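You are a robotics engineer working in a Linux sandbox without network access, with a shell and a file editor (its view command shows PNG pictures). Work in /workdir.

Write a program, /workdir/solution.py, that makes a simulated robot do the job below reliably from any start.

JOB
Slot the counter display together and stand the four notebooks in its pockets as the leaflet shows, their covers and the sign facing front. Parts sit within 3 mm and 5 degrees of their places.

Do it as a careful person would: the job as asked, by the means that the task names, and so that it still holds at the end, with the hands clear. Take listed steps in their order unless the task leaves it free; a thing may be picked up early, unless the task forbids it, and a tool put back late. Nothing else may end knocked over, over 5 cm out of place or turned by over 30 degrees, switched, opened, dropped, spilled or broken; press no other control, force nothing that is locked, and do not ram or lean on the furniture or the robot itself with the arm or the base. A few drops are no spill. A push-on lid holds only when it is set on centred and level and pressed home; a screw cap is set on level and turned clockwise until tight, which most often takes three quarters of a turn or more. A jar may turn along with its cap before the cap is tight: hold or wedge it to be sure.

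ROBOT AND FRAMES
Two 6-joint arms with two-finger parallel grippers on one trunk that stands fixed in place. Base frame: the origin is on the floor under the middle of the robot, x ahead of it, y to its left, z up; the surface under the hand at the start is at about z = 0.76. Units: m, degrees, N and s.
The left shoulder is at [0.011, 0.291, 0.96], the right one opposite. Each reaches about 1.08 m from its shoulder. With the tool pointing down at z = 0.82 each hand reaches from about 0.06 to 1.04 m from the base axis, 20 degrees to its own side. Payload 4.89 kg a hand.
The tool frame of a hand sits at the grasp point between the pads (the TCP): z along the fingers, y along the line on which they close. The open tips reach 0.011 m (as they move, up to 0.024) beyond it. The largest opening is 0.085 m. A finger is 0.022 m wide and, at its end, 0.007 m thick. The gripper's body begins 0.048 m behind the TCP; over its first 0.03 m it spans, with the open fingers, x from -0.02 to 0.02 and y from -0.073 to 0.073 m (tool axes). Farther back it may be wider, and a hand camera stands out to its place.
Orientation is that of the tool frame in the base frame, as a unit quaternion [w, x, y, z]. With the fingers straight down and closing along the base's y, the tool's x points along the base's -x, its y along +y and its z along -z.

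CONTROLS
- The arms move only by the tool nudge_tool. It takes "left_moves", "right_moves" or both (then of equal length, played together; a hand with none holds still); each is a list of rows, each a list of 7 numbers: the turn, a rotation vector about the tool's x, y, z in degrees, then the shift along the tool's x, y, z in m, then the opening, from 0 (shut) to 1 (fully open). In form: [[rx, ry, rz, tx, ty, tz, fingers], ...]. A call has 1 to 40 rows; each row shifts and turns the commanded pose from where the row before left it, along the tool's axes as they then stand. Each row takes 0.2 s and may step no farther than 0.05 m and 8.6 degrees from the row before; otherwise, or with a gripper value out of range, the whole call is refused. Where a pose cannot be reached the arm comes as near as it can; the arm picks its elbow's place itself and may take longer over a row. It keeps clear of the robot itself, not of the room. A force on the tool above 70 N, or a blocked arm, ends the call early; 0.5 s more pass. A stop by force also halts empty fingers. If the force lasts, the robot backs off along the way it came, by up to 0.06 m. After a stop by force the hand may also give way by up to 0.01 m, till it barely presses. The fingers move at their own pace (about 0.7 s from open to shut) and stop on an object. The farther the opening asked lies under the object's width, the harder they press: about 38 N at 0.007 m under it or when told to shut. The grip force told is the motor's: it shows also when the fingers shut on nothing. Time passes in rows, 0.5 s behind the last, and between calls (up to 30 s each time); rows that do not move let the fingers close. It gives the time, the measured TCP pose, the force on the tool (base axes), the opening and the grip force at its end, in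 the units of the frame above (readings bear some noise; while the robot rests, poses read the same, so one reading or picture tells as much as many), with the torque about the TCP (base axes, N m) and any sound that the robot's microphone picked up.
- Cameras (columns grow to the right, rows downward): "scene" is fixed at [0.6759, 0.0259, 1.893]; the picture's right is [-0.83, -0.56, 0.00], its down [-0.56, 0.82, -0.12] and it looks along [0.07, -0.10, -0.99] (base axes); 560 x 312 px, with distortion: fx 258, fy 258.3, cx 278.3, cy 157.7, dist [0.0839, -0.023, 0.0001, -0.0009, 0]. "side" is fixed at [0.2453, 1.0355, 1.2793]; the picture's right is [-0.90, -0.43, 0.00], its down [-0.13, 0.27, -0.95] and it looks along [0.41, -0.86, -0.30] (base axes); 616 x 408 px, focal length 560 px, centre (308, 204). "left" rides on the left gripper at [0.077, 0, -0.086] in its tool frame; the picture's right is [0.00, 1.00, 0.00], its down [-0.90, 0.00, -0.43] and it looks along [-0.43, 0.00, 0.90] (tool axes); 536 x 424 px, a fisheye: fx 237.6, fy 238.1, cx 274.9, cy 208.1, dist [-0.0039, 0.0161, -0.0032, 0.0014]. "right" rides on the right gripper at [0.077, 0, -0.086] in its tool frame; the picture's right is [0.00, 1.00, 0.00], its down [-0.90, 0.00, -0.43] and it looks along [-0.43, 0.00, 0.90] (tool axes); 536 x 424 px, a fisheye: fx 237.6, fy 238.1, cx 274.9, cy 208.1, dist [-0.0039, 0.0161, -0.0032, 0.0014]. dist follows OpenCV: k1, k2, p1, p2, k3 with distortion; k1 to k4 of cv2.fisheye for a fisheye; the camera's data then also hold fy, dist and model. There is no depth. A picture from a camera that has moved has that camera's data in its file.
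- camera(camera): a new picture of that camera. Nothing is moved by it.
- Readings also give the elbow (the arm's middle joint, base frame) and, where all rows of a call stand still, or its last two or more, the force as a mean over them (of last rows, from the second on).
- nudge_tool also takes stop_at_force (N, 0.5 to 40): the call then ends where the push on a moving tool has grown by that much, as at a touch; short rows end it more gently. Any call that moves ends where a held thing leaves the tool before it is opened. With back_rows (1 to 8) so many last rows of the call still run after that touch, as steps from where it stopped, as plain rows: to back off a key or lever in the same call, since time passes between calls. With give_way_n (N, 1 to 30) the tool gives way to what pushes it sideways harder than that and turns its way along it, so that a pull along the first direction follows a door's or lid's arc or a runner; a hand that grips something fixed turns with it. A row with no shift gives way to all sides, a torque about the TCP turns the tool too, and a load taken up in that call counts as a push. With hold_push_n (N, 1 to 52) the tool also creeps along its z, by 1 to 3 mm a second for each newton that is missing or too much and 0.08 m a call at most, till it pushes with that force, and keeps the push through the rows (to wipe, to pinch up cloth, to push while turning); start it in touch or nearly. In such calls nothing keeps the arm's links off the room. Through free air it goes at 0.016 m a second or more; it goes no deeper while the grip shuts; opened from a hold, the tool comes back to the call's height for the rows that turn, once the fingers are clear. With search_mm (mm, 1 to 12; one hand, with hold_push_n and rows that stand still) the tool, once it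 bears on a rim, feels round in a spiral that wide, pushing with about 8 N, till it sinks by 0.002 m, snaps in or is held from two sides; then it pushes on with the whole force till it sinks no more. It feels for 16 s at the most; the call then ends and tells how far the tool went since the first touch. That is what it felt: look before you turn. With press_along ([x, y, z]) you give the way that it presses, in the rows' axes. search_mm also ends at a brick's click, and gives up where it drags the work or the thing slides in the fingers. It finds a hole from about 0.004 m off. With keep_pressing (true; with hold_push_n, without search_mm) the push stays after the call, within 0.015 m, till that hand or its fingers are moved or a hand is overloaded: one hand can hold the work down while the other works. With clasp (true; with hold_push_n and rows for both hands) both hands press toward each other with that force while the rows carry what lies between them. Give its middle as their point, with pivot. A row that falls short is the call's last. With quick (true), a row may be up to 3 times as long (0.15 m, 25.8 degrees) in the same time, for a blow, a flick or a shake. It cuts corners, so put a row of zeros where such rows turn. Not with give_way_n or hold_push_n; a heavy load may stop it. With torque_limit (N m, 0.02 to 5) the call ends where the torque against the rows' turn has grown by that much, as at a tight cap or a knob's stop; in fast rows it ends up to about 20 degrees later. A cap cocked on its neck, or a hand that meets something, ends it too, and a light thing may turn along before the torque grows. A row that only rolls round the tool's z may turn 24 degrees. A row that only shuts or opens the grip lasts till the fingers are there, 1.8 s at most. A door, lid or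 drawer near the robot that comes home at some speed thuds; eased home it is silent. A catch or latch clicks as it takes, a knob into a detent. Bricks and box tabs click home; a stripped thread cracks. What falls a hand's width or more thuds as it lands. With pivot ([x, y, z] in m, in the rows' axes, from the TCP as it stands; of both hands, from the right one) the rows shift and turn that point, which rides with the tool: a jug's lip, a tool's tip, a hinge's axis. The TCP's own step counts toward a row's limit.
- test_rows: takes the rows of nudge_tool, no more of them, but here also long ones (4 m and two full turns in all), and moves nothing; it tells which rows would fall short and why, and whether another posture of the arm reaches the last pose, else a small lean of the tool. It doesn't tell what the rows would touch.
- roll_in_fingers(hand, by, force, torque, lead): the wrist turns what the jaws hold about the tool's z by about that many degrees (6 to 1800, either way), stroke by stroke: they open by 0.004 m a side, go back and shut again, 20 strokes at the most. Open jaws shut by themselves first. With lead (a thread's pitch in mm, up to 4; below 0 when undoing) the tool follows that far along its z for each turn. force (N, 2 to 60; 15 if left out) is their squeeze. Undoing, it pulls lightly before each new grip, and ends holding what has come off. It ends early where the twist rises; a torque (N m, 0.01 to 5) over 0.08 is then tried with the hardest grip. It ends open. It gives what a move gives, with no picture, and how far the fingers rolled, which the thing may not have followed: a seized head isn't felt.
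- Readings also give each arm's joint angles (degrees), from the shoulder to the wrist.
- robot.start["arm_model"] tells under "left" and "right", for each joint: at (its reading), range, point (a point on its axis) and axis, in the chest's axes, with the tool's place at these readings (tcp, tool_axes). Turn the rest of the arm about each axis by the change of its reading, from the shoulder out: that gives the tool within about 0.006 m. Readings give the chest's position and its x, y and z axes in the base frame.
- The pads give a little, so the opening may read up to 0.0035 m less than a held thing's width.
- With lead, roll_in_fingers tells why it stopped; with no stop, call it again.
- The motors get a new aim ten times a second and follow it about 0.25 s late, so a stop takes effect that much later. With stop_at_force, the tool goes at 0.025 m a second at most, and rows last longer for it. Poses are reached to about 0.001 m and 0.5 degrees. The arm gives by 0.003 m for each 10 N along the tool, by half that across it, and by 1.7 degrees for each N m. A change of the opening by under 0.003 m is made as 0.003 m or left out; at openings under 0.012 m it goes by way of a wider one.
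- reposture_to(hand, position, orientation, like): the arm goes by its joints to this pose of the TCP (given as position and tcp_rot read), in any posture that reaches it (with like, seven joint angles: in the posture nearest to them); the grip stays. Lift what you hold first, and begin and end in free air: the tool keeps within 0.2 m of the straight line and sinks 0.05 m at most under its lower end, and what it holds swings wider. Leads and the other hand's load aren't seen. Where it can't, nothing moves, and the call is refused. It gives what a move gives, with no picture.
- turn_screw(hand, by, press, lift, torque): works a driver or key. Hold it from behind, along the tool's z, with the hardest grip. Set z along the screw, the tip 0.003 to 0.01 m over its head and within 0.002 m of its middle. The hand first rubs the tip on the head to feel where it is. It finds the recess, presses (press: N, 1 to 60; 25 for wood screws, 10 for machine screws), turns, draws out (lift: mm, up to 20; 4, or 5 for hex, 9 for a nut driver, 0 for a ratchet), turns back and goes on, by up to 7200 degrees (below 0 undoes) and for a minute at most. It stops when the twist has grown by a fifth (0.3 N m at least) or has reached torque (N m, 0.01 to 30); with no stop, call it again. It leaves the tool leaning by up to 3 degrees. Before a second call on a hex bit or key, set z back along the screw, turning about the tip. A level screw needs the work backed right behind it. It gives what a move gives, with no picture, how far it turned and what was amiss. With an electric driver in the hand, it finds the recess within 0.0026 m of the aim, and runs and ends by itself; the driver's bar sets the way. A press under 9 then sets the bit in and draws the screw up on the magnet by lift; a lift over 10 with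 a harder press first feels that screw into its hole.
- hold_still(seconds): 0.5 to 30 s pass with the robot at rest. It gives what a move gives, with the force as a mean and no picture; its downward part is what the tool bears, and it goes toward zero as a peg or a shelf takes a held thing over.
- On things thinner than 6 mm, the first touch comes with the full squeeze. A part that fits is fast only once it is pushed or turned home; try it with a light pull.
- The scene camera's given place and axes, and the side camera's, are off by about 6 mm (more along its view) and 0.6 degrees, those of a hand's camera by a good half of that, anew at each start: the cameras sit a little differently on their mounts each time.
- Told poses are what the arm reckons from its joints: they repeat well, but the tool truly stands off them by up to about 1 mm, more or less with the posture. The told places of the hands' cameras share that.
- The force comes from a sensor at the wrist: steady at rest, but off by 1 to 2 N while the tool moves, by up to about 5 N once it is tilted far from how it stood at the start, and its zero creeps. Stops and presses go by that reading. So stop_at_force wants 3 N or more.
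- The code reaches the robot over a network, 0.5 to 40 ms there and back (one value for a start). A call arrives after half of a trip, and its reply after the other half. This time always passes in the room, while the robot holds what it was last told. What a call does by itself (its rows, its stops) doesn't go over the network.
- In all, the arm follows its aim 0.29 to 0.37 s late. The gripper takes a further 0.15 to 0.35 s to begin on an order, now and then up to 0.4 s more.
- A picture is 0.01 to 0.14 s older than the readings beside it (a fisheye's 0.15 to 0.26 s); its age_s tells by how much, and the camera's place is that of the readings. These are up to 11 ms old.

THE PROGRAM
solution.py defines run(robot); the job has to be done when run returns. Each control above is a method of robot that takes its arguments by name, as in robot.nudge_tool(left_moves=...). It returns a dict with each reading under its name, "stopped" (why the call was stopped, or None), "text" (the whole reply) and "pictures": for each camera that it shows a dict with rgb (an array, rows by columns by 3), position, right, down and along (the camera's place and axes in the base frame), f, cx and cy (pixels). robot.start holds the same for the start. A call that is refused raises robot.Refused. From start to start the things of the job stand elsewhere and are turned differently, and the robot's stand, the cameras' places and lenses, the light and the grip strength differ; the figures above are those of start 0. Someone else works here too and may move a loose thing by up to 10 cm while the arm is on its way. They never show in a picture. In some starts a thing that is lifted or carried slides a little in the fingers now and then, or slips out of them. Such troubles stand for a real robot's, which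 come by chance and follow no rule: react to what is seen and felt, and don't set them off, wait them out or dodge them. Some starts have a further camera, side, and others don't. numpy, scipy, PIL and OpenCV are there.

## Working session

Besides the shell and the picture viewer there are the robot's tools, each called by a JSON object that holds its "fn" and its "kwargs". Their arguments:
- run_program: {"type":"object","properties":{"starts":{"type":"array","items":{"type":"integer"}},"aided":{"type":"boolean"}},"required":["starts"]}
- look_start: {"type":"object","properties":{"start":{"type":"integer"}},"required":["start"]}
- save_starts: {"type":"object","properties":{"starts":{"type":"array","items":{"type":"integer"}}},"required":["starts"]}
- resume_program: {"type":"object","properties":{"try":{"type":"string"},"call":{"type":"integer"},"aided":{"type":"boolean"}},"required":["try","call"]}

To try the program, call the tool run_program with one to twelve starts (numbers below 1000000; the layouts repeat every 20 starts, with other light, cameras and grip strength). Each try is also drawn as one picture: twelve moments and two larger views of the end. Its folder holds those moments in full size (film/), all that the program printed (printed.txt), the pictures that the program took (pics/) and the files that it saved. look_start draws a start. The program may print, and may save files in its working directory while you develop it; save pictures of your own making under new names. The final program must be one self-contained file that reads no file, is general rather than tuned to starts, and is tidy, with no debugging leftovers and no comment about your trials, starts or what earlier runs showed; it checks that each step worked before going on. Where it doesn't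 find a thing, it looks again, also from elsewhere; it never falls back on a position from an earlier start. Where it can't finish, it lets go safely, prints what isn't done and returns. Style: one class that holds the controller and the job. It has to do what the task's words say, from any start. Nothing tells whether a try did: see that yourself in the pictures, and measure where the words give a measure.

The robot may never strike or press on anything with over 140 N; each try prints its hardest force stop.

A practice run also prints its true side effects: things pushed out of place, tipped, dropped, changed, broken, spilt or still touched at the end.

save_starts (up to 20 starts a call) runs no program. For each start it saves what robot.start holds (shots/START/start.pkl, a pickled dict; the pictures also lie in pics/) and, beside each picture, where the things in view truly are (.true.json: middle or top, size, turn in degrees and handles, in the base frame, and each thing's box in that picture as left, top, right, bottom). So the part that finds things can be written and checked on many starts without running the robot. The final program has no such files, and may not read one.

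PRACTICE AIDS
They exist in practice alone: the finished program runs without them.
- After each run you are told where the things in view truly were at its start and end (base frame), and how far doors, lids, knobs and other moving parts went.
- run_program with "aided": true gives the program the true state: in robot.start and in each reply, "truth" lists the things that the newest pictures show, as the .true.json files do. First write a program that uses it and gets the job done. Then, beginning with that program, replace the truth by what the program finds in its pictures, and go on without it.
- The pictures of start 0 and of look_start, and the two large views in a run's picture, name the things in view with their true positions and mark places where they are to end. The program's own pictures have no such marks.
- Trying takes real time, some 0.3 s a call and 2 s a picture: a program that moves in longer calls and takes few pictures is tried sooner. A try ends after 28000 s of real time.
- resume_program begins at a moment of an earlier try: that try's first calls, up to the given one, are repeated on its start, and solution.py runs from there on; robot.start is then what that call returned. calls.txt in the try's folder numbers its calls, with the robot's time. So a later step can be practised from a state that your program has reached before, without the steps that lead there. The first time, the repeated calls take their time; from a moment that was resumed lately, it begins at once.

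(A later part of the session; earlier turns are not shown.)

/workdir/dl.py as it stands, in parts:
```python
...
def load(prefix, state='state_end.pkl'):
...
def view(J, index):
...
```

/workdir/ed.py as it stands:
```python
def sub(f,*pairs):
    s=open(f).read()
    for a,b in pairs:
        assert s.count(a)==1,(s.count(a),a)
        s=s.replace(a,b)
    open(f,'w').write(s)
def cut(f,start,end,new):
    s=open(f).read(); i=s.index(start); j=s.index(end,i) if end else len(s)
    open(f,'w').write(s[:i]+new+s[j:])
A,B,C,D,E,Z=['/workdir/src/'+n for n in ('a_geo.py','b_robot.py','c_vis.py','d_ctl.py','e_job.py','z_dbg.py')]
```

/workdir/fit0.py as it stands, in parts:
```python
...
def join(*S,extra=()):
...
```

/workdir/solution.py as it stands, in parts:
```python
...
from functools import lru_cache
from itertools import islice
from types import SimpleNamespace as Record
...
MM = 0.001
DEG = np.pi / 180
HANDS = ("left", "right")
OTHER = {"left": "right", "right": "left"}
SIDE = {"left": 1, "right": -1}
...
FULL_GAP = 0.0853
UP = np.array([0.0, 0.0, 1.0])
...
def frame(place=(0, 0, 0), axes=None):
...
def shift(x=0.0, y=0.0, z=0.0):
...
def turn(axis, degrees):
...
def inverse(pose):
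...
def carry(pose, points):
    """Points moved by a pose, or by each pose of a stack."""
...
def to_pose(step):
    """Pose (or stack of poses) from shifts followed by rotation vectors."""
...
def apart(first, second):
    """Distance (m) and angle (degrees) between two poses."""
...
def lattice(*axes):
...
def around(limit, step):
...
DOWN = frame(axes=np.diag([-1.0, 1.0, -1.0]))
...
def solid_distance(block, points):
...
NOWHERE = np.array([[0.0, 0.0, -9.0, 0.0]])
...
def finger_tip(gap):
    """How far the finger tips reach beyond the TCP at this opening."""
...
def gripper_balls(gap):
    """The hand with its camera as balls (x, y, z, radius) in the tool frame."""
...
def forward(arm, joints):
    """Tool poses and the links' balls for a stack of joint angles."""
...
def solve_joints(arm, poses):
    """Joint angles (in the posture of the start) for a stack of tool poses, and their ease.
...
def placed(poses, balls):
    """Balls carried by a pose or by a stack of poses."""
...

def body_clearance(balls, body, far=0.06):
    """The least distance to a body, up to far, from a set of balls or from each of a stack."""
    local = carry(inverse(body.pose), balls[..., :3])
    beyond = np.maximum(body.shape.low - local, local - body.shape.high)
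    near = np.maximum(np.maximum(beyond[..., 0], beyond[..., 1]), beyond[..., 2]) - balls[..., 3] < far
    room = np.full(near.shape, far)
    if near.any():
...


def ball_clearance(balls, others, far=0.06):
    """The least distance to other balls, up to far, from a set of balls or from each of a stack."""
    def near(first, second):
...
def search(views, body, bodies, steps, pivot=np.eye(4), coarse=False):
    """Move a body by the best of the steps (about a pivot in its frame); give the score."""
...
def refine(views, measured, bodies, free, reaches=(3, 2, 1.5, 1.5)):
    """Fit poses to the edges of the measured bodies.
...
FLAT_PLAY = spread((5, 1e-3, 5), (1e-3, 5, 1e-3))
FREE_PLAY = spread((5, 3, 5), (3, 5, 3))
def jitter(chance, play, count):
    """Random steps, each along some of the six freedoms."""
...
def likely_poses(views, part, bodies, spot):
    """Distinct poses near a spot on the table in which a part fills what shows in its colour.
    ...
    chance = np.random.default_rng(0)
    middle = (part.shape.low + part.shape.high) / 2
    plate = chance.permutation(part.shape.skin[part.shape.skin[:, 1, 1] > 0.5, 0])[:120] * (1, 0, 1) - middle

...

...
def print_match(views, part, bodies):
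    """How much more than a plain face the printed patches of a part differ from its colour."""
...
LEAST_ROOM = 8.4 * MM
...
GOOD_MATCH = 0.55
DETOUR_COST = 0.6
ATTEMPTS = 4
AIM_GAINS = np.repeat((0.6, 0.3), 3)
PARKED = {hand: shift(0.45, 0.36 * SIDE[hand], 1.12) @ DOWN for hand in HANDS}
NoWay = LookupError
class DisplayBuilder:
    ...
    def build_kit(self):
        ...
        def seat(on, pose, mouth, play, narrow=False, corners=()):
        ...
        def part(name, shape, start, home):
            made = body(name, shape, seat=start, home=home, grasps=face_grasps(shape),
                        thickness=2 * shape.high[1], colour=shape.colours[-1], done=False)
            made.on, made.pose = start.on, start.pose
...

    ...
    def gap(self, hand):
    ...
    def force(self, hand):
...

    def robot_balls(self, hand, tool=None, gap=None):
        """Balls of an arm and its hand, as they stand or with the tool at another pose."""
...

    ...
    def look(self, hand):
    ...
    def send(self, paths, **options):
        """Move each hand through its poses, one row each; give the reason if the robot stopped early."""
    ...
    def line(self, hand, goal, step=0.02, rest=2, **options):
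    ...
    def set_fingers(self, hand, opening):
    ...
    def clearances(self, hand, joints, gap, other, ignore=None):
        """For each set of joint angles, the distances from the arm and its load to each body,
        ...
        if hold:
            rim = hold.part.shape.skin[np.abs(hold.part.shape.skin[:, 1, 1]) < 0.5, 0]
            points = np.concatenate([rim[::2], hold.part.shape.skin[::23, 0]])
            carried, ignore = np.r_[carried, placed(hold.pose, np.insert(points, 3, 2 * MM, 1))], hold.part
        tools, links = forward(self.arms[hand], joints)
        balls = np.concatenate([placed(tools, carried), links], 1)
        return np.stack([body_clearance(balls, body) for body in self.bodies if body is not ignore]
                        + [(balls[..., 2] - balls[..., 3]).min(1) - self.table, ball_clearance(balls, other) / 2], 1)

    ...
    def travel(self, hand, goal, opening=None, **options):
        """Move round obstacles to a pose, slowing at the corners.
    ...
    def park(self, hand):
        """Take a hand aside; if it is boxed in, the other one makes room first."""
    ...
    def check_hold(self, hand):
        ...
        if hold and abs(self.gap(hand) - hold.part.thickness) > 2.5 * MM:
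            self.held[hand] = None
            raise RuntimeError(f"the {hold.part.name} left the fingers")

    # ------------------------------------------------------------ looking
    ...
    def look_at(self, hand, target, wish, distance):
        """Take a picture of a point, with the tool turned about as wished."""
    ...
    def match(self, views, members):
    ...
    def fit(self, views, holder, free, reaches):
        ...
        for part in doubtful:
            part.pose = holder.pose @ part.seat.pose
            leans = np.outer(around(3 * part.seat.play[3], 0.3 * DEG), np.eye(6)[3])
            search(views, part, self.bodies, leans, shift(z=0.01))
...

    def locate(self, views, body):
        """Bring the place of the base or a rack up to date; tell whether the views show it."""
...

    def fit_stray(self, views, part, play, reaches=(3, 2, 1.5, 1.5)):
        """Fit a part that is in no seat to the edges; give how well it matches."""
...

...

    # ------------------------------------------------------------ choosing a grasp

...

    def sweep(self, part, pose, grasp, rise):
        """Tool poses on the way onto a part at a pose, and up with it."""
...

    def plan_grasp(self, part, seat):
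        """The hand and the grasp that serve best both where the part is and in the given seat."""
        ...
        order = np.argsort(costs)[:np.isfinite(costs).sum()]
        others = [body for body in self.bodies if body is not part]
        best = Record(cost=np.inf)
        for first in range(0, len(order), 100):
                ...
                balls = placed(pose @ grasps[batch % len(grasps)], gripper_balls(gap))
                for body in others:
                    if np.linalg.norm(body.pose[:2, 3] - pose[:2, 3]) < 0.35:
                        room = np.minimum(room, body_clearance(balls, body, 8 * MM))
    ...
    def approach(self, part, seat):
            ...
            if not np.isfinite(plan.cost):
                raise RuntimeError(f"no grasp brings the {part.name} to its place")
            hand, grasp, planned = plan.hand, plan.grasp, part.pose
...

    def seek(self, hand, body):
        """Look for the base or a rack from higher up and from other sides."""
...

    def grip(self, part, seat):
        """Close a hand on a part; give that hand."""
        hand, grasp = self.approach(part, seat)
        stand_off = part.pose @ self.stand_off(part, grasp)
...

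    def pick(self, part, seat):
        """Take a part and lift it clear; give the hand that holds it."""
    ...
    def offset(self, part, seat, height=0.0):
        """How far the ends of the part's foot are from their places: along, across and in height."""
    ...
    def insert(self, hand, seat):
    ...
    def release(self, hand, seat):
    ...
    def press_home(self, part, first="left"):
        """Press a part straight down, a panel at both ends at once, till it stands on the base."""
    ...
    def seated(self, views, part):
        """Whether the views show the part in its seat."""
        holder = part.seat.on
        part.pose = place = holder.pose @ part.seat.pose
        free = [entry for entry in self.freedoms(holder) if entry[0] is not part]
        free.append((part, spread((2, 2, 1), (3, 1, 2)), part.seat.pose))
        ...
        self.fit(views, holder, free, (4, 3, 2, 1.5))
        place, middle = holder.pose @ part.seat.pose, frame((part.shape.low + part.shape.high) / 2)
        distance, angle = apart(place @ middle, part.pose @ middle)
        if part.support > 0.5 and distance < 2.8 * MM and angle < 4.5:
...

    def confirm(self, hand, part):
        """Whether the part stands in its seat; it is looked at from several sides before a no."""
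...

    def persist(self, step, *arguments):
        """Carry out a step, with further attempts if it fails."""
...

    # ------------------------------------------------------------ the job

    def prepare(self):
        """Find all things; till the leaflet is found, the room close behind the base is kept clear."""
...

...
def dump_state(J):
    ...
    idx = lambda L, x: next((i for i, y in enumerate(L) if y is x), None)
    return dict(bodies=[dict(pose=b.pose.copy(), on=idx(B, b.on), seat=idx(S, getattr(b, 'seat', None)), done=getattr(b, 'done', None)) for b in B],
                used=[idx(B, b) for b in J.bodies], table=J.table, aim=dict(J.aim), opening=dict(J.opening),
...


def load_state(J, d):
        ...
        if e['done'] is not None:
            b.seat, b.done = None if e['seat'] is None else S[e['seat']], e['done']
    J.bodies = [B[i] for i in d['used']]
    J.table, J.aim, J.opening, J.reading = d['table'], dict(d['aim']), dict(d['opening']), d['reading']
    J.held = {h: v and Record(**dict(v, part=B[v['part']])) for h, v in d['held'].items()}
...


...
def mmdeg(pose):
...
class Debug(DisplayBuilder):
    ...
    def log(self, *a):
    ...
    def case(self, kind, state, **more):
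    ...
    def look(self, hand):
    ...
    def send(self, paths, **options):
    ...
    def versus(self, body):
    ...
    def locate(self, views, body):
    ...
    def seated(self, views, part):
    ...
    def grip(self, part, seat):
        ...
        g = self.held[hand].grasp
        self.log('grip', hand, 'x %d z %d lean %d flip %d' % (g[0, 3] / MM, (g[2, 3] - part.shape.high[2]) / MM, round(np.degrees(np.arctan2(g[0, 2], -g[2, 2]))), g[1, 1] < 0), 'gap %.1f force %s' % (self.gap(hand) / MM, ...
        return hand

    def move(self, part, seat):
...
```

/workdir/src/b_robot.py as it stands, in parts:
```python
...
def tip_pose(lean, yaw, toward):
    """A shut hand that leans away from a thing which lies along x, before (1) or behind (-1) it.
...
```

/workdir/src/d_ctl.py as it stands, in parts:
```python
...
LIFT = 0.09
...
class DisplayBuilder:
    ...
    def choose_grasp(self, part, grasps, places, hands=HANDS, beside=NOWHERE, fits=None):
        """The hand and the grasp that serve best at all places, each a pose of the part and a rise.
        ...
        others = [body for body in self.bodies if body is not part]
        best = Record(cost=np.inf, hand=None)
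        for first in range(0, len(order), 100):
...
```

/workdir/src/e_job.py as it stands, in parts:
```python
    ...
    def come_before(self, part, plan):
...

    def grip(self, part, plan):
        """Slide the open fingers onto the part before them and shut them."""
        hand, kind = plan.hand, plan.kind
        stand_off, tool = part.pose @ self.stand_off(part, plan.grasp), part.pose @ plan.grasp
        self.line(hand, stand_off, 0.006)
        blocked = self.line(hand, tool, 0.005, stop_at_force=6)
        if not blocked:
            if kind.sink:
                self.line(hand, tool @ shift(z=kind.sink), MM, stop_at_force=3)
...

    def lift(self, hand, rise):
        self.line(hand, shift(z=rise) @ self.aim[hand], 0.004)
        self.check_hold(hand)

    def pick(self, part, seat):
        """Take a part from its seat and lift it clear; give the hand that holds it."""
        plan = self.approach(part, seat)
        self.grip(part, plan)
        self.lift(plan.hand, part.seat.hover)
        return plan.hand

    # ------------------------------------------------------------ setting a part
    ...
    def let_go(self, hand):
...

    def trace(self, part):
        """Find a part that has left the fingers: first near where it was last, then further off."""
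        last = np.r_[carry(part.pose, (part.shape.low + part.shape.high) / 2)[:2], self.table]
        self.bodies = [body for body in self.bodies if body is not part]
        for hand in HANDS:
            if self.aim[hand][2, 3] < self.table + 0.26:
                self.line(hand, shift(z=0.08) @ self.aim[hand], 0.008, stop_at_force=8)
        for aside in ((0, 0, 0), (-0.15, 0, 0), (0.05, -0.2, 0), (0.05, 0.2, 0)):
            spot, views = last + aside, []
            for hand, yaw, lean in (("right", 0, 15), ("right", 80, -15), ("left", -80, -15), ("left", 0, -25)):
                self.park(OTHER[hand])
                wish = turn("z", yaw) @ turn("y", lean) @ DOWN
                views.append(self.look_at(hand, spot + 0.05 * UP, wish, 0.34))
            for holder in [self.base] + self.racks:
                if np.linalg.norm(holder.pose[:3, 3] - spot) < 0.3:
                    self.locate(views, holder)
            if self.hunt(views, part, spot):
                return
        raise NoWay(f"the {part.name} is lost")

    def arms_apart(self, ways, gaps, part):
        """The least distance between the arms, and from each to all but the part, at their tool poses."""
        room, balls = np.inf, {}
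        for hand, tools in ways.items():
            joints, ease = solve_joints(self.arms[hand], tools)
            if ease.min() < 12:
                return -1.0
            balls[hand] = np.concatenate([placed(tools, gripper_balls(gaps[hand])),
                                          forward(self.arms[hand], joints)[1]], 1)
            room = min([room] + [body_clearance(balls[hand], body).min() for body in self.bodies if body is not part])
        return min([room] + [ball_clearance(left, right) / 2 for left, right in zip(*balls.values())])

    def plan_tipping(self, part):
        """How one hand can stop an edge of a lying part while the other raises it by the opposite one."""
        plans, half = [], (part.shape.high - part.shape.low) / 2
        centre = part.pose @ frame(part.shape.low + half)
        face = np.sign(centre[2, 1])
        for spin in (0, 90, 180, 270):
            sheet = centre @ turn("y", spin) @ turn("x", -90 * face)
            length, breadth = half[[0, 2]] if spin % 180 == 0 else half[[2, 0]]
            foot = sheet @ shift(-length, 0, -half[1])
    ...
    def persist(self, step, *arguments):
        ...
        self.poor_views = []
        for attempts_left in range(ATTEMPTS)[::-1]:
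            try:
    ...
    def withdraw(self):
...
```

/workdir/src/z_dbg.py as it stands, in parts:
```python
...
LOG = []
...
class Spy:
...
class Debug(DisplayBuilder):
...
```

```bash
cd /workdir && cat > /tmp/e1.py <<'EOF'
from ed import *
sub(A,("from itertools import islice","from itertools import islice, product"))
sub(D,("ATTEMPTS = 4\nLIFT = 0.09\n","HAND_OVER_COST = 5\nATTEMPTS = 6\nLIFT = 0.09\nTIPPED = 78\n"),
 ('''            self.held[hand] = None
            raise RuntimeError(f"the {hold.part.name} left the fingers")''','''            self.held[hand] = None
            self.bodies = self.besides(hold.part)
            raise RuntimeError(f"the {hold.part.name} left the fingers")'''),
 ('''    def robot_balls(self, hand''','''    def besides(self, part):
        return [body for body in self.bodies if body is not part]

    def holding(self):
        return next((hand for hand in HANDS if self.held[hand]), None)

    def robot_balls(self, hand'''),
 ('''np.stack([body_clearance(balls, body) for body in self.bodies if body is not ignore]''','''np.stack([body_clearance(balls, body) for body in self.besides(ignore)]'''),
 ('''        others = [body for body in self.bodies if body is not part]
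        best = Record(cost=np.inf, hand=None)''','''        best = Record(cost=np.inf, hand=None)'''),
 ('''                for body in others:
                    if np.linalg.norm(body.pose''','''                for body in self.besides(part):
                    if np.linalg.norm(body.pose'''),
 ('''        made = body(name, shape, seat=start, home=home,''' if False else '''                        thickness=2 * shape.high[1], colour=shape.colours[-1], done=False)''','''                        middle=frame((shape.low + shape.high) / 2), thickness=2 * shape.high[1],
                        colour=shape.colours[-1], done=False)'''),
 ('''            rim = hold.part.shape.skin[np.abs(hold.part.shape.skin[:, 1, 1]) < 0.5, 0]
            points = np.concatenate([rim[::2], hold.part.shape.skin[::23, 0]])
            carried, ignore = np.r_[carried, placed(hold.pose, np.insert(points, 3, 2 * MM, 1))], hold.part''',
  '''            carried, ignore = np.r_[carried, placed(hold.pose, plate_balls(hold.part.shape, 2 * MM))], hold.part'''),
)
sub(B,('''def body_clearance(''','''def plate_balls(shape, radius):
    """Balls along a plate's rim, and fewer on its faces."""
    rim = shape.skin[np.abs(shape.skin[:, 1, 1]) < 0.5, 0]
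    return np.insert(np.concatenate([rim[::2], shape.skin[::23, 0]]), 3, radius, 1)


def body_clearance('''))
sub(C,('''    middle = (part.shape.low + part.shape.high) / 2
    plate =''','''    middle = part.middle[:3, 3]
    plate ='''))
cut(D,'    def fit_stray(','    # ------------------------------------------------------------ choosing a grasp','''    def fit_stray(self, views, part, play, reaches=(3, 2, 1.5, 1.5), scales=()):
        """Fit a part that is in no seat to the edges, after searches at the scales; give its match."""
        chance = np.random.default_rng(0)
        for scale in scales:
            search(views, part, self.bodies, jitter(chance, scale * play, 300), part.middle, scale > 0.3)
        refine(views, [part], self.bodies, [(part, play, part.pose)], reaches)
        return self.match(views, [part])

    def hunt(self, views, part, spot):
        """Search near a spot for a fallen part, which may lie in any way; tell whether it shows."""
        before, results = part.pose, []
        candidates = list(likely_poses(views, part, self.bodies, spot))
        self.bodies.append(part)
        for rating, part.pose, play in candidates:
            score = self.fit_stray(views, part, play, scales=(1, 0.7, 0.5, 0.3))
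            results.append((score + 0.3 * rating + 0.03 * (play is FLAT_PLAY), part.pose, play))
        _, pose, part.play = max(results, key=lambda result: result[0])
        results = []
        for flip in (np.eye(4), turn("x", 180), turn("y", 180), turn("z", 180)):
            part.pose = pose @ part.middle @ flip @ inverse(part.middle)
            score = self.fit_stray(views, part, part.play, (4, 3, 2, 1.5)) + print_match(views, part, self.bodies)
            results.append((score - apart(before, part.pose)[1] / 9000, part.pose))
        part.pose = max(results, key=lambda result: result[0])[1]
        if self.fit_stray(views, part, part.play, (1.5,)) > GOOD_MATCH and part.support > 0.5:
            return True
        part.pose, self.bodies = before, self.besides(part)
        return False

    def sight(self, views, part):
        """Bring the place of a part that is in no seat up to date."""
        before = part.pose
        for scales in ((), (1, 0.7, 0.5, 0.3), (3, 2, 1.5, 1, 0.7, 0.5, 0.3)):
            if self.fit_stray(views, part, part.play, scales=scales) > GOOD_MATCH and part.support > 0.55:
                return
            part.pose = before
        self.poor_views += views
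        raise RuntimeError(f"the {part.name} does not show where it should")

''')
cut(D,'    def plan_grasp(',None,'''    def plan_grasp(self, part, seat, pose=None, **limits):
        """The hand and the grasp that serve best where the part is and, if any does, in the seat too."""
        start = (part.pose if pose is None else pose, part.seat.hover if part.on else LIFT)
        plan = self.choose_grasp(part, part.faces, [start, (seat.on.pose @ seat.pose, seat.hover)], **limits)
        if plan.hand:
            plan.final = True
        else:
            plan = self.choose_grasp(part, part.faces, [start], **limits)
            plan.cost += HAND_OVER_COST
        return plan
''')
sub(E,('''raise RuntimeError(f"no grasp brings the {part.name} to its place")''','''raise RuntimeError(f"no hand can take the {part.name}")'''),
 ('''        place, middle = holder.pose @ part.seat.pose, frame((part.shape.low + part.shape.high) / 2)
        distance, angle = apart(place @ middle, part.pose @ middle)''','''        place = holder.pose @ part.seat.pose
        distance, angle = apart(place @ part.middle, part.pose @ part.middle)'''),
 ('''        part.pose = place = holder.pose @ part.seat.pose
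''','''        part.pose = holder.pose @ part.seat.pose
'''),
 ('''        """Take a part from its seat and lift it clear; give the hand that holds it."""''','''        """Take a part from its seat and lift it clear."""'''),
 ('''        self.lift(plan.hand, part.seat.hover)
        return plan.hand
''','''        self.lift(plan.hand, part.seat.hover)
'''),
 ('''    def lift(self, hand, rise):
        self.line(hand, shift(z=rise) @ self.aim[hand], 0.004)
''','''    def lift(self, hand, rise, **options):
        self.line(hand, shift(z=rise) @ self.aim[hand], 0.004, **options)
'''),
)
cut(E,'    def trace(','    def persist(','''    def trace(self, part):
        """Find a part that has left the fingers: first near where it was last, then further off."""
        last = np.r_[(part.pose @ part.middle)[:2, 3], self.table]
        self.bodies = self.besides(part)
        for hand in HANDS:
            if self.aim[hand][2, 3] < self.table + 0.26:
                self.line(hand, shift(z=0.08) @ self.aim[hand], 0.008, stop_at_force=8)
        for aside in ((0, 0, 0), (-0.15, 0, 0), (0.05, -0.2, 0), (0.05, 0.2, 0)):
            spot, views = last + aside, []
            for hand, yaw, lean in (("right", 0, 15), ("right", 80, -15), ("left", -80, -15), ("left", 0, -25)):
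                self.park(OTHER[hand])
                wish = turn("z", yaw) @ turn("y", lean) @ DOWN
                views.append(self.look_at(hand, spot + 0.05 * UP, wish, 0.34))
            for holder in [self.base] + self.racks:
                if np.linalg.norm(holder.pose[:3, 3] - spot) < 0.3:
                    self.locate(views, holder)
            if self.hunt(views, part, spot):
                return
        raise NoWay(f"the {part.name} is lost")

    def take(self, part, plan):
        """Grip a part that is in no seat, after a close look at it."""
        self.come_before(part, plan)
        self.sight([self.look(hand) for hand in HANDS], part)
        self.grip(part, plan)

    def arms_apart(self, ways, gaps, part):
        """The least distance between the arms, and from each to all but the part, on their ways."""
        room, balls = np.inf, {}
        for hand, tools in ways.items():
            joints, ease = solve_joints(self.arms[hand], tools)
            if ease.min() < 12:
                return -1.0
            balls[hand] = np.concatenate([placed(tools, gripper_balls(gaps[hand])),
                                          forward(self.arms[hand], joints)[1]], 1)
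            room = min([room] + [body_clearance(balls[hand], body).min() for body in self.besides(part)])
        return min([room] + [ball_clearance(left, right) / 2 for left, right in zip(*balls.values())])

    def strain(self, hand, way, part):
        """How awkward it is for a shut hand to go through tool poses at a part; inf if it cannot."""
        joints, ease = solve_joints(self.arms[hand], way)
        room = self.clearances(hand, joints, 0.0, NOWHERE, part)[:, :-2].min() if ease.min() > 15 else 0
        if room < 4 * MM:
            return np.inf
        return max(0, 35 - ease.min()) / 25 + 0.03 * np.max(joints[:, 5] ** 2) + 30 * max(0, 0.02 - room)

    def tippings(self, part):
        """The ways in which a lying part is free to swing up about an edge that rests on the table.

        Each has the hinge (x across the part), the last pose, and the path of the far edge."""
        half, centre = (part.shape.high - part.shape.low) / 2, part.pose @ part.middle
        for spin in (0, 90, 180, 270):
            length, breadth = half[[0, 2]] if spin % 180 == 0 else half[[2, 0]]
            foot = centre @ turn("y", spin) @ turn("x", -90 * np.sign(centre[2, 1])) @ shift(-length, 0, -half[1])
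            if np.abs(carry(foot, [(0, breadth, 0), (0, -breadth, 0)])[:, 2] - self.table).max() > 4 * MM:
                continue
            hinge = shift(*foot[:2, 3], self.table) @ turn("z", np.arctan2(foot[1, 0], foot[0, 0]) / DEG)
            rising = np.array([hinge @ shift(part.thickness * np.sin(angle * DEG)) @ turn("y", -angle)
                               for angle in np.linspace(np.arcsin(foot[2, 0]) / DEG, TIPPED, 33)])
            poses = rising @ inverse(foot) @ part.pose
            balls = placed(poses[4::4], plate_balls(part.shape, MM))
            if min(body_clearance(balls, body).min() for body in self.besides(part)) > 0:
                yield Record(hinge=hinge, shape=part.shape, pose=poses[-1], cost=2 * abs(length - 0.07),
                             path=rising @ shift(2 * length, 0, 2 * MM))

    def plan_tipping(self, part, seat):
        """How one hand can stop an edge of a lying part while the other raises it by the opposite one."""
        plans, palm = [], gripper_balls(0.0)[gripper_balls(0.0)[:, 2] < -0.01]
        for tipping in self.tippings(part):
            stops, pushes = [], []
            for yaw, lean in lattice(around(180, 45)[1:], (12, 20)):
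                tip, height = tip_pose(lean, yaw, 1)
                stop = tipping.hinge @ shift(z=height) @ tip
                if height < 6 * MM and body_clearance(placed(stop, palm), tipping) > 0:
                    stops.append(stop[None])
            for yaw, lean in lattice(around(180, 45)[1:], (15, 35)):
                pushes.append(np.array([frame(point[:3, 3], tipping.hinge[:3, :3]) @ tip_pose(slant, yaw, -1)[0]
                                        for point, slant in zip(tipping.path, np.linspace(4, lean, 33))]))
            for hand in HANDS:
                stopping = [(self.strain(hand, stop, part), stop[0]) for stop in stops]
                pushing = [(self.strain(OTHER[hand], push[::8], part), push) for push in pushes]
                plans += [Record(cost=tipping.cost + first + second, hand=hand, stop=stop, push=push, tipping=tipping)
                          for (first, stop), (second, push) in product(stopping, pushing) if first + second < np.inf]
        tried = []
        for plan in sorted(plans, key=lambda plan: plan.cost):
            hand, pusher, tipped = plan.hand, OTHER[plan.hand], plan.tipping.pose
            if sum(plan.tipping is other.tipping and hand == other.hand for other in tried) > 1:
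                continue
            if self.arms_apart({hand: np.array([plan.stop] * 5), pusher: plan.push[::8]},
                               dict.fromkeys(HANDS, 0.0), part) < 5 * MM:
                continue
            tried.append(plan)

            def fits(_, grasp):
                ways = {hand: self.sweep(part, tipped, grasp, 0)[:4], pusher: plan.push[[-1] * 4]}
                return self.arms_apart(ways, {hand: part.faces.opening, pusher: 0.0}, part) > 4 * MM

            beside = placed(inverse(tipped), self.robot_balls(pusher, plan.push[-1], 0.0))
            plan.grip = self.plan_grasp(part, seat, tipped, hands=[hand], beside=beside, fits=fits)
            if plan.grip.hand:
                return plan
        return None

    def touch_down(self, hand, tool):
        """Lower the shut fingers to a pose, or to just over the table where it is that near."""
        self.set_fingers(hand, 0.0)
        self.travel(hand, shift(z=0.025) @ tool, stop_at_force=12)
        if self.line(hand, shift(z=7 * MM) @ tool, 0.004, 0, stop_at_force=4):
            raise RuntimeError(f"the {hand} hand touches something too early")
        touched = self.line(hand, shift(z=-5 * MM) @ tool, MM, stop_at_force=3)
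        self.line(hand, shift(z=MM) @ self.aim[hand] if touched else tool)

    def tip_up(self, part, plan):
        """Raise a lying part onto an edge with both hands, and grip it with the one that stopped it."""
        hand, pusher, along = plan.hand, OTHER[plan.hand], plan.tipping.hinge[:3, 0]
        self.park(pusher)
        self.touch_down(hand, frame(-4 * MM * along) @ plan.stop)
        self.touch_down(pusher, frame(4 * MM * along) @ plan.push[0])
        if not self.line(pusher, frame(-0.022 * along) @ self.aim[pusher], MM, stop_at_force=4):
            raise RuntimeError(f"the fingers pass the edge of the {part.name}")
        slid = frame((self.tool(pusher) - plan.push[0])[:3, 3])
        arc = [frame(-4 * MM * point[:3, 0]) @ slid @ tool for point, tool in zip(plan.tipping.path, plan.push)]
        if self.send({pusher: arc[:1] * 3 + arc + arc[-1:] * 2}, stop_at_force=25):
            raise RuntimeError(f"the {part.name} does not swing up")
        part.pose, part.play = shift(*slid[:2, 3]) @ plan.tipping.pose, FREE_PLAY
        self.line(hand, frame(0.015 * (UP - along)) @ self.aim[hand], 0.005)
        self.take(part, plan.grip)
        self.line(pusher, shift(z=0.03) @ self.aim[pusher], 0.005)
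        self.park(pusher)

    def plan_drag(self, part):
        """A hand and its way that slide a lying part to where it has more room; or None."""
        balls, others = placed(part.pose, plate_balls(part.shape, 0)), self.besides(part)
        centre, goals = (part.pose @ part.middle)[:3, 3], []
        for heading in np.arange(0, 360, 15) * DEG:
            steps = np.outer(np.arange(0, 0.3, 0.01), (np.cos(heading), np.sin(heading), 0))
            room = np.min([body_clearance(balls + np.insert(steps, 3, 0, 1)[:, None], body, 0.14)
                           for body in others], 0)
            x, y, _ = carry(inverse(self.base.pose), centre + steps).T
            free = np.cumprod(room > min(room[0], 4 * MM) - MM) * (x > -0.3) * (x < 0.15) * (np.abs(y) < 0.36)
            merits = np.where(free, room - room[0] - 0.1 * np.linalg.norm(steps, axis=1), 0)
            goals.append((merits.max(), steps[merits.argmax()]))
        face = part.shape.skin[part.shape.skin[:, 1] @ part.pose[2, :3] > 0.5, 0]
        face = carry(part.pose, face[solid_distance(part.shape.solids[0], face * (1, 0, 1)) < -1.9 * MM])
        spots = np.random.default_rng(0).permutation(face)[:40]
        costs = 5 * np.linalg.norm(spots - centre, axis=1) + 60 * spots[:, 2]
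        for merit, step in sorted(goals, key=lambda goal: -goal[0]):
            plans = []
            for index in np.argsort(costs)[::2] if merit > 0.01 else ():
                for hand, yaw in product(HANDS, around(90, 45)):
                    tool = frame(spots[index] + finger_tip(0) * UP) @ turn("z", yaw) @ DOWN
                    way = np.array([frame(share * step) @ tool for share in np.linspace(0, 1, 5)])
                    plans.append(Record(cost=costs[index] + self.strain(hand, way, part), hand=hand, way=way))
            if any(plan.cost < np.inf for plan in plans):
                return min(plans, key=lambda plan: plan.cost)
        return None

    def drag(self, part, plan):
        hand, start = plan.hand, plan.way[0]
        self.park(OTHER[hand])
        self.set_fingers(hand, 0.0)
        self.travel(hand, shift(z=0.025) @ start, stop_at_force=12)
        self.line(hand, shift(z=-0.01) @ start, 0.003, 0, stop_at_force=3)
        self.send({hand: [self.aim[hand]] * 5}, hold_push_n=6)
        step = frame((plan.way[-1] - start)[:3, 3])
        self.line(hand, step @ self.aim[hand], 0.006, hold_push_n=6)
        self.line(hand, shift(z=0.04) @ self.aim[hand], 0.01)
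        part.pose = step @ part.pose

    def retrieve(self, part, seat):
        """Find a fallen part and take it up, unless it has fallen into the seat."""
        for _ in range(3):
            self.trace(part)
            if self.offset(part, seat)[:2].max() < 4 * MM and self.offset(part, seat)[2] < seat.mouth - 8 * MM:
                part.on, part.seat = seat.on, seat
                return
            plan = self.plan_grasp(part, seat)
            if not plan.hand:
                plan = self.choose_grasp(part, part.edges, [(part.pose, LIFT)])
            if plan.hand:
                self.park(OTHER[plan.hand])
                self.take(part, plan)
            elif plan := self.plan_tipping(part, seat):
                self.tip_up(part, plan)
            elif plan := self.plan_drag(part):
                self.drag(part, plan)
                continue
            else:
                break
            return self.lift(plan.hand, LIFT, stop_at_force=8)
        raise NoWay(f"the {part.name} cannot be taken up")

    def meeting(self, part, hold, giver, grasp):
        """A pose of a held part in free air at which the other hand reaches a grasp; or None."""
        taker, angles = OTHER[giver], lattice(around(150, 30), around(90, 22.5), around(90, 22.5))
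        tools = to_pose(np.c_[0 * angles, Rotation.from_euler("ZYX", angles, degrees=True).as_rotvec()]) @ DOWN
        poses = tools @ inverse(grasp)
        poses[:, :3, 3] += carry(self.base.pose, (-0.2, 0, 0.24)) - (poses @ part.middle)[:, :3, 3]
        costs = 0
        for hand, held in ((giver, hold.grasp), (taker, grasp)):
            joints, ease = solve_joints(self.arms[hand], poses @ held)
            costs = costs + np.where(ease > 20, np.maximum(0, 45 - ease) / 25 + 0.03 * joints[:, 5] ** 2, np.inf)
            costs += (poses @ held)[:, 2, 2] + np.maximum(0, SIDE[hand] * (poses @ held)[:, 1, 2])
        for index in np.argsort(costs)[:min(12, np.isfinite(costs).sum())]:
            giving, taking = (self.sweep(part, poses[index], held, 0)[[0, 2, 3]] for held in (hold.grasp, grasp))
            ways = {giver: giving[[0, 0, 0, 1, 2]], taker: taking[[2, 1, 0, 0, 0]]}
            gaps = {giver: round(min(FULL_GAP, hold.width + LEAST_ROOM), 3), taker: part.faces.opening}
            if self.arms_apart(ways, gaps, part) > 4 * MM:
                return poses[index]
        return None

    def plan_hand_over(self, giver, seat):
        """A grasp for the other hand that serves in the seat; else one that leaves the part's top free."""
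        hold, place = self.held[giver], seat.on.pose @ seat.pose
        part = hold.part
        beside = placed(hold.grasp, gripper_balls(round(min(FULL_GAP, hold.width + LEAST_ROOM), 3)))

        def fits(_, grasp):
            return self.meeting(part, hold, giver, grasp) is not None

        for final, pose in ((True, place), (False, shift(-0.2, 0, 0.35) @ place @ turn("y", 180))):
            plan = self.choose_grasp(part, part.faces, [(pose, seat.hover)], [OTHER[giver]], beside, fits)
            if plan.hand:
                plan.final, plan.meeting = final, self.meeting(part, hold, giver, plan.grasp)
                return plan
        raise NoWay(f"the {part.name} cannot be passed on")

    def hand_over(self, giver, seat):
        """Pass the held part to the other hand."""
        hold, plan = self.held[giver], self.plan_hand_over(giver, seat)
        part, tool = hold.part, plan.meeting @ plan.grasp
        self.park(plan.hand)
        self.travel(giver, plan.meeting @ inverse(hold.pose))
        part.play = FREE_PLAY
        self.sight([self.look_at(plan.hand, tool[:3, 3], tool, 0.23), self.look(giver)], part)
        hold.pose = inverse(self.tool(giver)) @ part.pose
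        self.take(part, plan)
        self.let_go(giver)
        self.park(giver)

    # ------------------------------------------------------------ the job

    def move(self, part, seat):
        """Take a part to a seat, from where the last attempt left it, and check that it stands there."""
        if part.on and not (part.seat is seat and seat.corners):
            self.pick(part, seat)
        elif not part.on and not self.holding():
            self.retrieve(part, seat)
        for _ in range(3):
            if self.holding() and not self.held[self.holding()].final:
                self.hand_over(self.holding(), seat)
        hand = self.holding() or "right"
        if self.held[hand]:
            self.insert(hand, seat)
            self.release(hand, seat)
        else:
            self.park(OTHER[hand])
            self.seek(hand, seat.on)
        if seat.corners:
            self.park(OTHER[hand])
            self.press_home(part, hand)
        elif self.seated([self.look(hand), self.look(OTHER[hand])], part):
            return
        if not self.confirm(hand, part):
            raise RuntimeError(f"the {part.name} does not sit right")

''')
sub(E,('''    # ------------------------------------------------------------ the job

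    def prepare''','''    def prepare'''))
sub(Z,('''    def grip(self, part, seat):
        hand = super().grip(part, seat)
''','''    def grip(self, part, plan):
        hand = plan.hand
        try:
            super().grip(part, plan)
        except RuntimeError:
            self.log('missed gap %.1f' % (self.gap(hand) / MM))
            raise
'''),('''self.reading[hand + '_grasp_force']))
        return hand
''','''self.reading[hand + '_grasp_force']), 'final', plan.final)

    def hunt(self, views, part, spot):
        s = dump_state(self)
        r = super().hunt(views, part, spot)
        self.case('trace', s, views=[v.index for v in views], body=part.name, spot=spot)
        pickle.dump(dump_state(self), open('state_%03d.pkl' % self.robot.n, 'wb'))
        self.log('!!! hunt', part.name, r, 'at', (part.pose @ part.middle)[:3, 3] / MM, 'normal', part.pose[:3, 1], 'up', part.pose[:3, 2], 'sup %.2f' % part.support, self.versus(part), 'case', self.ncase)
        return r

    def sight(self, views, part):
        s, p = dump_state(self), part.pose @ part.middle
        try:
            super().sight(views, part)
        finally:
            self.case('sight', s, views=[v.index for v in views], body=part.name)
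            self.log('sight', part.name, mmdeg(inverse(p) @ part.pose @ part.middle), 'match %.2f sup %.2f' % (self.match(views, [part]), part.support), self.versus(part), 'case', self.ncase)

    def tip_up(self, part, plan):
        self.log('!!! tip_up', plan.hand, 'along', plan.tipping.hinge[:3, 0], 'cost %.2f' % plan.cost, 'final', plan.grip.final)
        super().tip_up(part, plan)

    def touch_down(self, hand, tool):
        super().touch_down(hand, tool)
        self.log('touch_down', hand, (self.tool(hand) - tool)[:3, 3] / MM, self.force(hand))

    def take(self, part, plan):
        self.log('take', plan.hand, 'edges' if plan.kind.sink else 'faces', 'F', self.force('left'), self.force('right'))
        super().take(part, plan)

    def drag(self, part, plan):
        self.log('!!! drag', plan.hand, plan.way[0][:3, 3] / MM, plan.way[-1][:3, 3] / MM)
        super().drag(part, plan)

    def hand_over(self, giver, seat):
        pickle.dump(dump_state(self), open('state_%03d.pkl' % self.robot.n, 'wb'))
        self.log('!!! hand_over from', giver)
        super().hand_over(giver, seat)
'''),
("done=getattr(b, 'done', None)) for b in B]","done=getattr(b, 'done', None), flat=getattr(b, 'play', None) is FLAT_PLAY) for b in B]"),
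("""            b.seat, b.done = None if e['seat'] is None else S[e['seat']], e['done']
""","""            b.seat, b.done = None if e['seat'] is None else S[e['seat']], e['done']
            b.play = FLAT_PLAY if e.get('flat') else FREE_PLAY
"""),
)
EOF
PYTHONPATH=. python3 /tmp/e1.py && python3 build.py && python3 -m pyflakes solution.py 2>/dev/null | head; python3 --version; cat t_hunt.py; cat devlib.py | head -60
```

```text
2375 lines
Python 3.13.15
from dl import *
import os,time
exec(open('devlib.py').read().split('def mosaic')[1].join(['def mosaic','']))
ims=[];faces=[]
for f in sorted(sum([glob.glob('runs/%s*/case_*_trace.pkl'%a) if ':' not in a else glob.glob('runs/%s*/case_%03d_trace.pkl'%(a.split(':')[0],int(a.split(':')[1]))) for a in sys.argv[1:]],[])):
    run,c=f.split('/')[1:]
    J,d=load(run,c); part=[p for p in J.parts if p.name==d['body']][0]
    J.bodies=[b for b in J.bodies if b is not part]
    if not any(b is J.leaflet for b in J.bodies):
        W=[view(J,i) for i in range(1,15)]; J.bodies.append(J.leaflet); S.DisplayBuilder.find(J,W[:2]+W[3:5]+W[9:11],J.leaflet,S.carry(J.base.pose,(0.2,0,0))); S.DisplayBuilder.locate(J,W[2:],J.leaflet)
        d['before']=S.dump_state(J); pickle.dump(d,open(f,'wb'))
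    V=[view(J,i) for i in d['views']]; t=time.time()
    ok=S.DisplayBuilder.hunt(J,V,part,np.r_[d['spot'][:2],J.table]); t=time.time()-t
    J.robot.truth=sum([v.truth or [] for v in V],[])
    print(run,c[5:8],part.name,ok,S.agreement(V,[part],J.bodies,S.STILL)[:,0],'sup %.2f'%part.support,'print %.2f'%S.print_match(V,part,J.bodies),'normal',part.pose[:3,1],J.versus(part),'%.0fs'%t,flush=True)
    for v in V[:4]:
        im=v.lens['rgb'][...,::-1].copy(); px=S.seen_edges(v,part,J.bodies)[1]
        c=S.project(v.lens,S.carry(S.inverse(S.eye_of(v))@part.pose,(part.shape.low+part.shape.high)/2))
        M=np.array([[1.5,0,135-1.5*c[0]],[0,1.5,135-1.5*c[1]]]); im=cv2.warpAffine(im,M,(270,270))
        for u in px@M[:,:2].T+M[:,2]: cv2.circle(im,tuple(np.round(u).astype(int)),0,(0,0,255) if part.colour!='red' else (255,255,0))
        u=S.project(v.lens,S.carry(S.inverse(S.eye_of(v))@part.pose,(part.shape.low[0],0,0)))@M[:,:2].T+M[:,2]; cv2.circle(im,tuple(np.round(u).astype(int)),4,(255,0,255))
        ims.append(im)
    if part.shape.prints:
        v=V[0]; side=np.sign((S.eye_of(v)[:3,3]-part.pose[:3,3])@part.pose[:3,1]); k=part.shape.high[2]/500
        xs=np.arange(-200,200)*k; zs=np.arange(520,-20,-1)*k
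        P=np.stack(np.broadcast_arrays(xs[None],side*part.shape.high[1],zs[:,None]),-1)
        uv=S.project(v.lens,S.carry(S.inverse(S.eye_of(v))@part.pose,P)).astype(np.float32)
        im=cv2.remap(v.lens['rgb'][...,::-1].copy(),uv[...,0],uv[...,1],cv2.INTER_CUBIC)
        for p in part.shape.prints:
            if p[0,1]*side>0: cv2.rectangle(im,(int(200+p[0,0]/k),int(520-p[0,2]/k)),(int(200+p[-1,0]/k),int(520-p[-1,2]/k)),(0,255,255))
        faces.append(im)
cv2.imwrite('v/show.png',mosaic(ims,8))
if faces: cv2.imwrite('v/faces.png',mosaic(faces,5))
import glob,json,pickle
def load(f): return pickle.load(open(f,'rb'))
def truth(i):
    T={}
    for f in glob.glob(f'/workdir/shots/{i}/pics/*.true.json'):
        for t in json.load(open(f))['things']: T[(t['name'],tuple(t['centre']))]=t
    return list(T.values())
BASES={0:(0.85,-0.08),2:(0.80,-0.08),9:(0.75,-0.03),10:(0.8,0.02),12:(0.75,0.07)}
def true_racks(i):
    T=truth(i); g=lambda w:[t for t in T if w in t['name']]
    b=g('base'); b=b[0]['centre'][:2] if b else BASES[i]
    out={'base':frame((*b,TABLE))}
    def rack(c,yaw): return frame((c[0],c[1],TABLE))@turn('z',yaw)
    ch=sorted(g('plywood cheek'),key=lambda t:t['centre'][1]); d=np.subtract(ch[2]['centre'],ch[0]['centre'])
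    out['cheek rack']=rack(ch[1]['centre'],np.degrees(np.arctan2(d[1],d[0]))-90)
    a,c=np.array(g('low')[0]['centre']),np.array(g('tall')[0]['centre']); d=c-a
    out['panel rack']=rack(a+0.75*d,np.degrees(np.arctan2(d[1],d[0]))-90)
    a,c=np.array(g('green')[0]['centre']),np.array(g('orange')[0]['centre']); d=c-a
    out['notebook rack']=rack(a+0.5*d,np.degrees(np.arctan2(d[1],d[0]))-90)
    return out
def mosaic(ims,cols):
    h=max(i.shape[0] for i in ims); w=max(i.shape[1] for i in ims)
    ims=[cv2.copyMakeBorder(i,0,h-i.shape[0],0,w-i.shape[1],0) for i in ims]
    while len(ims)%cols: ims.append(ims[0]*0)
    return np.vstack([np.hstack(ims[i:i+cols]) for i in range(0,len(ims),cols)])
np.set_printoptions(precision=2,suppress=True,linewidth=170)
```

```bash
cd /workdir && cat > t_resc.py <<'EOF'
from dl import *
import os,time
B=S.DisplayBuilder
def desc(p,pl):
    if not pl.hand: return 'none'
    g=pl.grasp
    return '%s %s z%s c%.1f final %s'%(pl.hand,(g[:3,3]/S.MM).round(),g[:3,2],pl.cost,pl.final)
for f in sorted(sum([glob.glob('runs/%s*/case_*_trace.pkl'%a) if ':' not in a else glob.glob('runs/%s*/case_%03d_trace.pkl'%(a.split(':')[0],int(a.split(':')[1]))) for a in sys.argv[1:]],[])):
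    run,c=f.split('/')[1:]
    J,d=load(run,c); part=[p for p in J.parts if p.name==d['body']][0]
    cache=f.replace('.pkl','.pose')
    J.bodies=J.besides(part)
    if os.path.exists(cache): part.pose=pickle.load(open(cache,'rb')); J.bodies.append(part)
    else:
        V=[view(J,i) for i in d['views']]
        ok=B.hunt(J,V,part,np.r_[d['spot'][:2],J.table]); pickle.dump(part.pose,open(cache,'wb'))
    part.on=None; seat=part.home
    print('==',run,c[5:8],part.name,(part.pose@part.middle)[:3,3],'normal',part.pose[:3,1],'up',part.pose[:3,2],'base',J.base.pose[:2,3])
    t=time.time(); pl=J.plan_grasp(part,seat); print('  face',desc(part,pl),'%.1fs'%(time.time()-t))
    t=time.time(); pe=J.choose_grasp(part,part.edges,[(part.pose,S.LIFT)]); print('  edge',desc(part,pe),'%.1fs'%(time.time()-t))
    t=time.time(); pt=J.plan_tipping(part,seat); print('  tip',pt and (pt.hand,pt.tipping.hinge[:3,0],round(pt.cost,2),desc(part,pt.grip)),'%.1fs'%(time.time()-t))
    t=time.time(); pd=J.plan_drag(part); print('  drag',pd and (pd.hand,pd.way[0][:3,3],pd.way[-1][:3,3]),'%.1fs'%(time.time()-t))
    for name,p in (('face',pl),('edge',pe),('tip',pt and pt.grip)):
        if not p or not p.hand: continue
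        for k in range(3):
            if p.final: break
            J.held={h:None for h in S.HANDS}
            J.held[p.hand]=S.Record(part=part,grasp=p.grasp,pose=S.inverse(p.grasp),width=p.kind.width,final=False)
            t=time.time()
            try: p=J.plan_hand_over(p.hand,seat)
            except LookupError as e: print('    ',name,e,'%.1fs'%(time.time()-t)); break
            print('    ',name,'over',desc(part,p),'%.1fs'%(time.time()-t))
        J.held={h:None for h in S.HANDS}
    sys.stdout.flush()
EOF
(timeout 560 python3 t_resc.py 021_start9 > /tmp/r9.txt 2>&1 &) ; timeout 560 python3 t_resc.py 021_start14 > /tmp/r14.txt 2>&1; sleep 5; cat /tmp/r9.txt /tmp/r14.txt
```

```text
== 021_start9 012 green notebook [ 0.44 -0.15  0.76] normal [0. 0. 1.] up [-0.92 -0.38  0.  ] base [ 0.75 -0.03]
  face none 1.3s
  edge none 0.0s
  tip ('left', array([0.92, 0.38, 0.  ]), np.float64(0.06), 'left [-18.   0.  50.] z[0.87 0.   0.5 ] c6.2 final False') 0.6s
  drag None 0.1s
     tip over right [  0.   0. 146.] z[ 0.  0. -1.] c0.0 final True 0.1s
== 021_start9 015 purple notebook [ 0.6  -0.41  0.76] normal [-0.  0. -1.] up [ 0.98 -0.17 -0.  ] base [ 0.75 -0.03]
  face none 1.1s
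  edge none 0.0s
  tip ('left', array([ 0.98, -0.17,  0.  ]), np.float64(0.3), 'left [-24.   0.  98.] z[ 0.71  0.   -0.71] c0.9 final True') 0.5s
  drag ('right', array([ 0.62, -0.4 ,  0.79]), array([ 0.52, -0.37,  0.79])) 0.3s
== 021_start9 018 left cheek [ 0.9  -0.08  0.76] normal [ 0. -0.  1.] up [ 0.93 -0.36 -0.  ] base [ 0.75 -0.03]
  face none 0.5s
  edge right [ 0. 20.  1.] z[ 0. -1.  0.] c0.3 final False 0.0s
  tip None 0.3s
  drag ('right', array([ 0.86, -0.11,  0.79]), array([ 0.85, -0.1 ,  0.79])) 0.3s
     edge over left [ 6.  0. 80.] z[ 0.  0. -1.] c0.1 final True 0.1s
== 021_start9 021 low panel [0.58 0.03 0.76] normal [-0. -0.  1.] up [-1.   -0.06 -0.  ] base [ 0.75 -0.03]
  face none 0.8s
  edge left [80. 19. 28.] z[ 0. -1.  0.] c0.3 final False 0.0s
  tip ('left', array([ 0.06, -1.  ,  0.  ]), np.float64(0.11), 'left [ 0.  0. 55.] z[-0.26  0.   -0.97] c0.6 final True') 0.7s
  drag ('right', array([0.57, 0.03, 0.79]), array([0.51, 0.01, 0.79])) 0.4s
     edge over right [ 0.  0. 55.] z[ 0.  0. -1.] c0.1 final True 0.1s
== 021_start9 024 medium panel [0.5  0.22 0.76] normal [-0.  0. -1.] up [ 0.99  0.17 -0.  ] base [ 0.75 -0.03]
  face none 0.8s
  edge right [-80. -13.  40.] z[0. 1. 0.] c0.3 final False 0.0s
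  tip ('right', array([-0.17,  0.99,  0.  ]), np.float64(0.44), 'right [0. 0. 4.] z[0.71 0.   0.71] c6.2 final False') 1.3s
  drag ('right', array([0.5 , 0.22, 0.79]), array([0.46, 0.08, 0.79])) 0.4s
     edge over left [ 0.  0. 80.] z[ 0.  0. -1.] c0.0 final True 0.1s
     tip over left [ 0.  0. 80.] z[ 0.  0. -1.] c0.0 final True 0.1s
== 021_start14 012 green notebook [ 0.42 -0.07  0.76] normal [-0.  0.  1.] up [-0.99 -0.1   0.  ] base [0.75 0.02]
  face none 1.1s
  edge none 0.0s
  tip ('left', array([0.99, 0.1 , 0.  ]), np.float64(0.04), 'left [-24.   0.  46.] z[0.71 0.   0.71] c6.6 final False') 1.5s
  drag None 0.1s
     tip over right [  0.   0. 146.] z[ 0.  0. -1.] c0.0 final True 0.1s
== 021_start14 015 purple notebook [ 0.57 -0.35  0.81] normal [-0.    0.01 -1.  ] up [ 0.97 -0.24 -0.  ] base [0.75 0.02]
  face none 1.6s
  edge none 0.0s
  tip None 0.0s
  drag ('right', array([ 0.55, -0.32,  0.83]), array([ 0.43, -0.11,  0.83])) 0.4s
== 021_start14 018 left cheek [0.89 0.07 0.76] normal [ 0.  0. -1.] up [ 0.96 -0.28  0.  ] base [0.75 0.02]
  face none 0.5s
  edge none 0.0s
  tip None 0.3s
  drag None 0.1s
== 021_start14 021 low panel [0.55 0.08 0.76] normal [0. 0. 1.] up [-1.    0.01  0.  ] base [0.75 0.02]
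  face none 0.8s
  edge right [-80.  19.  28.] z[ 0. -1.  0.] c0.3 final False 0.0s
  tip ('right', array([0.01, 1.  , 0.  ]), np.float64(0.1), 'right [ 0.  0. 55.] z[ 0.26  0.   -0.97] c0.5 final True') 0.7s
  drag ('right', array([0.55, 0.08, 0.79]), array([0.49, 0.08, 0.79])) 0.4s
     edge over left [ 0.  0. 55.] z[ 0.  0. -1.] c0.1 final True 0.1s
== 021_start14 024 medium panel [0.51 0.29 0.76] normal [-0.  0. -1.] up [0.96 0.27 0.  ] base [0.75 0.02]
  face none 0.8s
  edge right [-40. -13.  40.] z[0. 1. 0.] c0.3 final False 0.0s
  tip ('right', array([-0.27,  0.96,  0.  ]), np.float64(0.47), 'right [0. 0. 4.] z[0.71 0.   0.71] c6.2 final False') 1.2s
  drag ('right', array([0.51, 0.29, 0.79]), array([0.45, 0.25, 0.79])) 0.4s
     edge over left [10.  0. 80.] z[ 0.  0. -1.] c0.1 final True 0.1s
     tip over left [ 0.  0. 80.] z[ 0.  0. -1.] c0.0 final True 0.1s
```

```bash
cd /workdir && cat > x24.py <<'EOF'
TESTS = (('green notebook', -0.24, -0.08, 10, 20), ('left cheek', -0.12, -0.1, 10, 15), ('medium panel', -0.25, 0.1, 10, -20))

def run(robot):
    pickle.dump({k: v for k, v in robot.start.items()}, open('start.pkl', 'wb'))
    J = Debug(Spy(robot))
    try:
        J.prepare()
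        P = {p.name: p for p in J.parts}
        for name, x, y, yaw, tilt in TESTS:
            part = P[name]
            J.pick(part, part.home)
            hand = J.holding()
            goal = J.base.pose @ shift(x, y, 0.06) @ turn('z', yaw) @ frame(axes=part.home.pose[:3, :3]) @ turn('x', tilt)
            J.travel(hand, goal @ inverse(J.held[hand].pose))
            J.held[hand] = None
            J.set_fingers(hand, FULL_GAP)
            try:
                J.persist(J.move, part, part.home if 'cheek' in name else part.seat)
                J.log('!!! RESCUED', name)
            except J.troubles:
                J.log(traceback.format_exc())
                J.withdraw()
    except Exception:
        J.log(traceback.format_exc())
    open('log.txt', 'w').write('\n'.join(LOG) + '\n')
EOF
sed -i 's/for attempts_left in range(ATTEMPTS)/for attempts_left in range(ATTEMPTS)/' src/e_job.py; (cat x24.py; echo; echo "ATTEMPTS = 2") > /tmp/x.py; python3 build.py /tmp/x.py
```

```text
2404 lines
```

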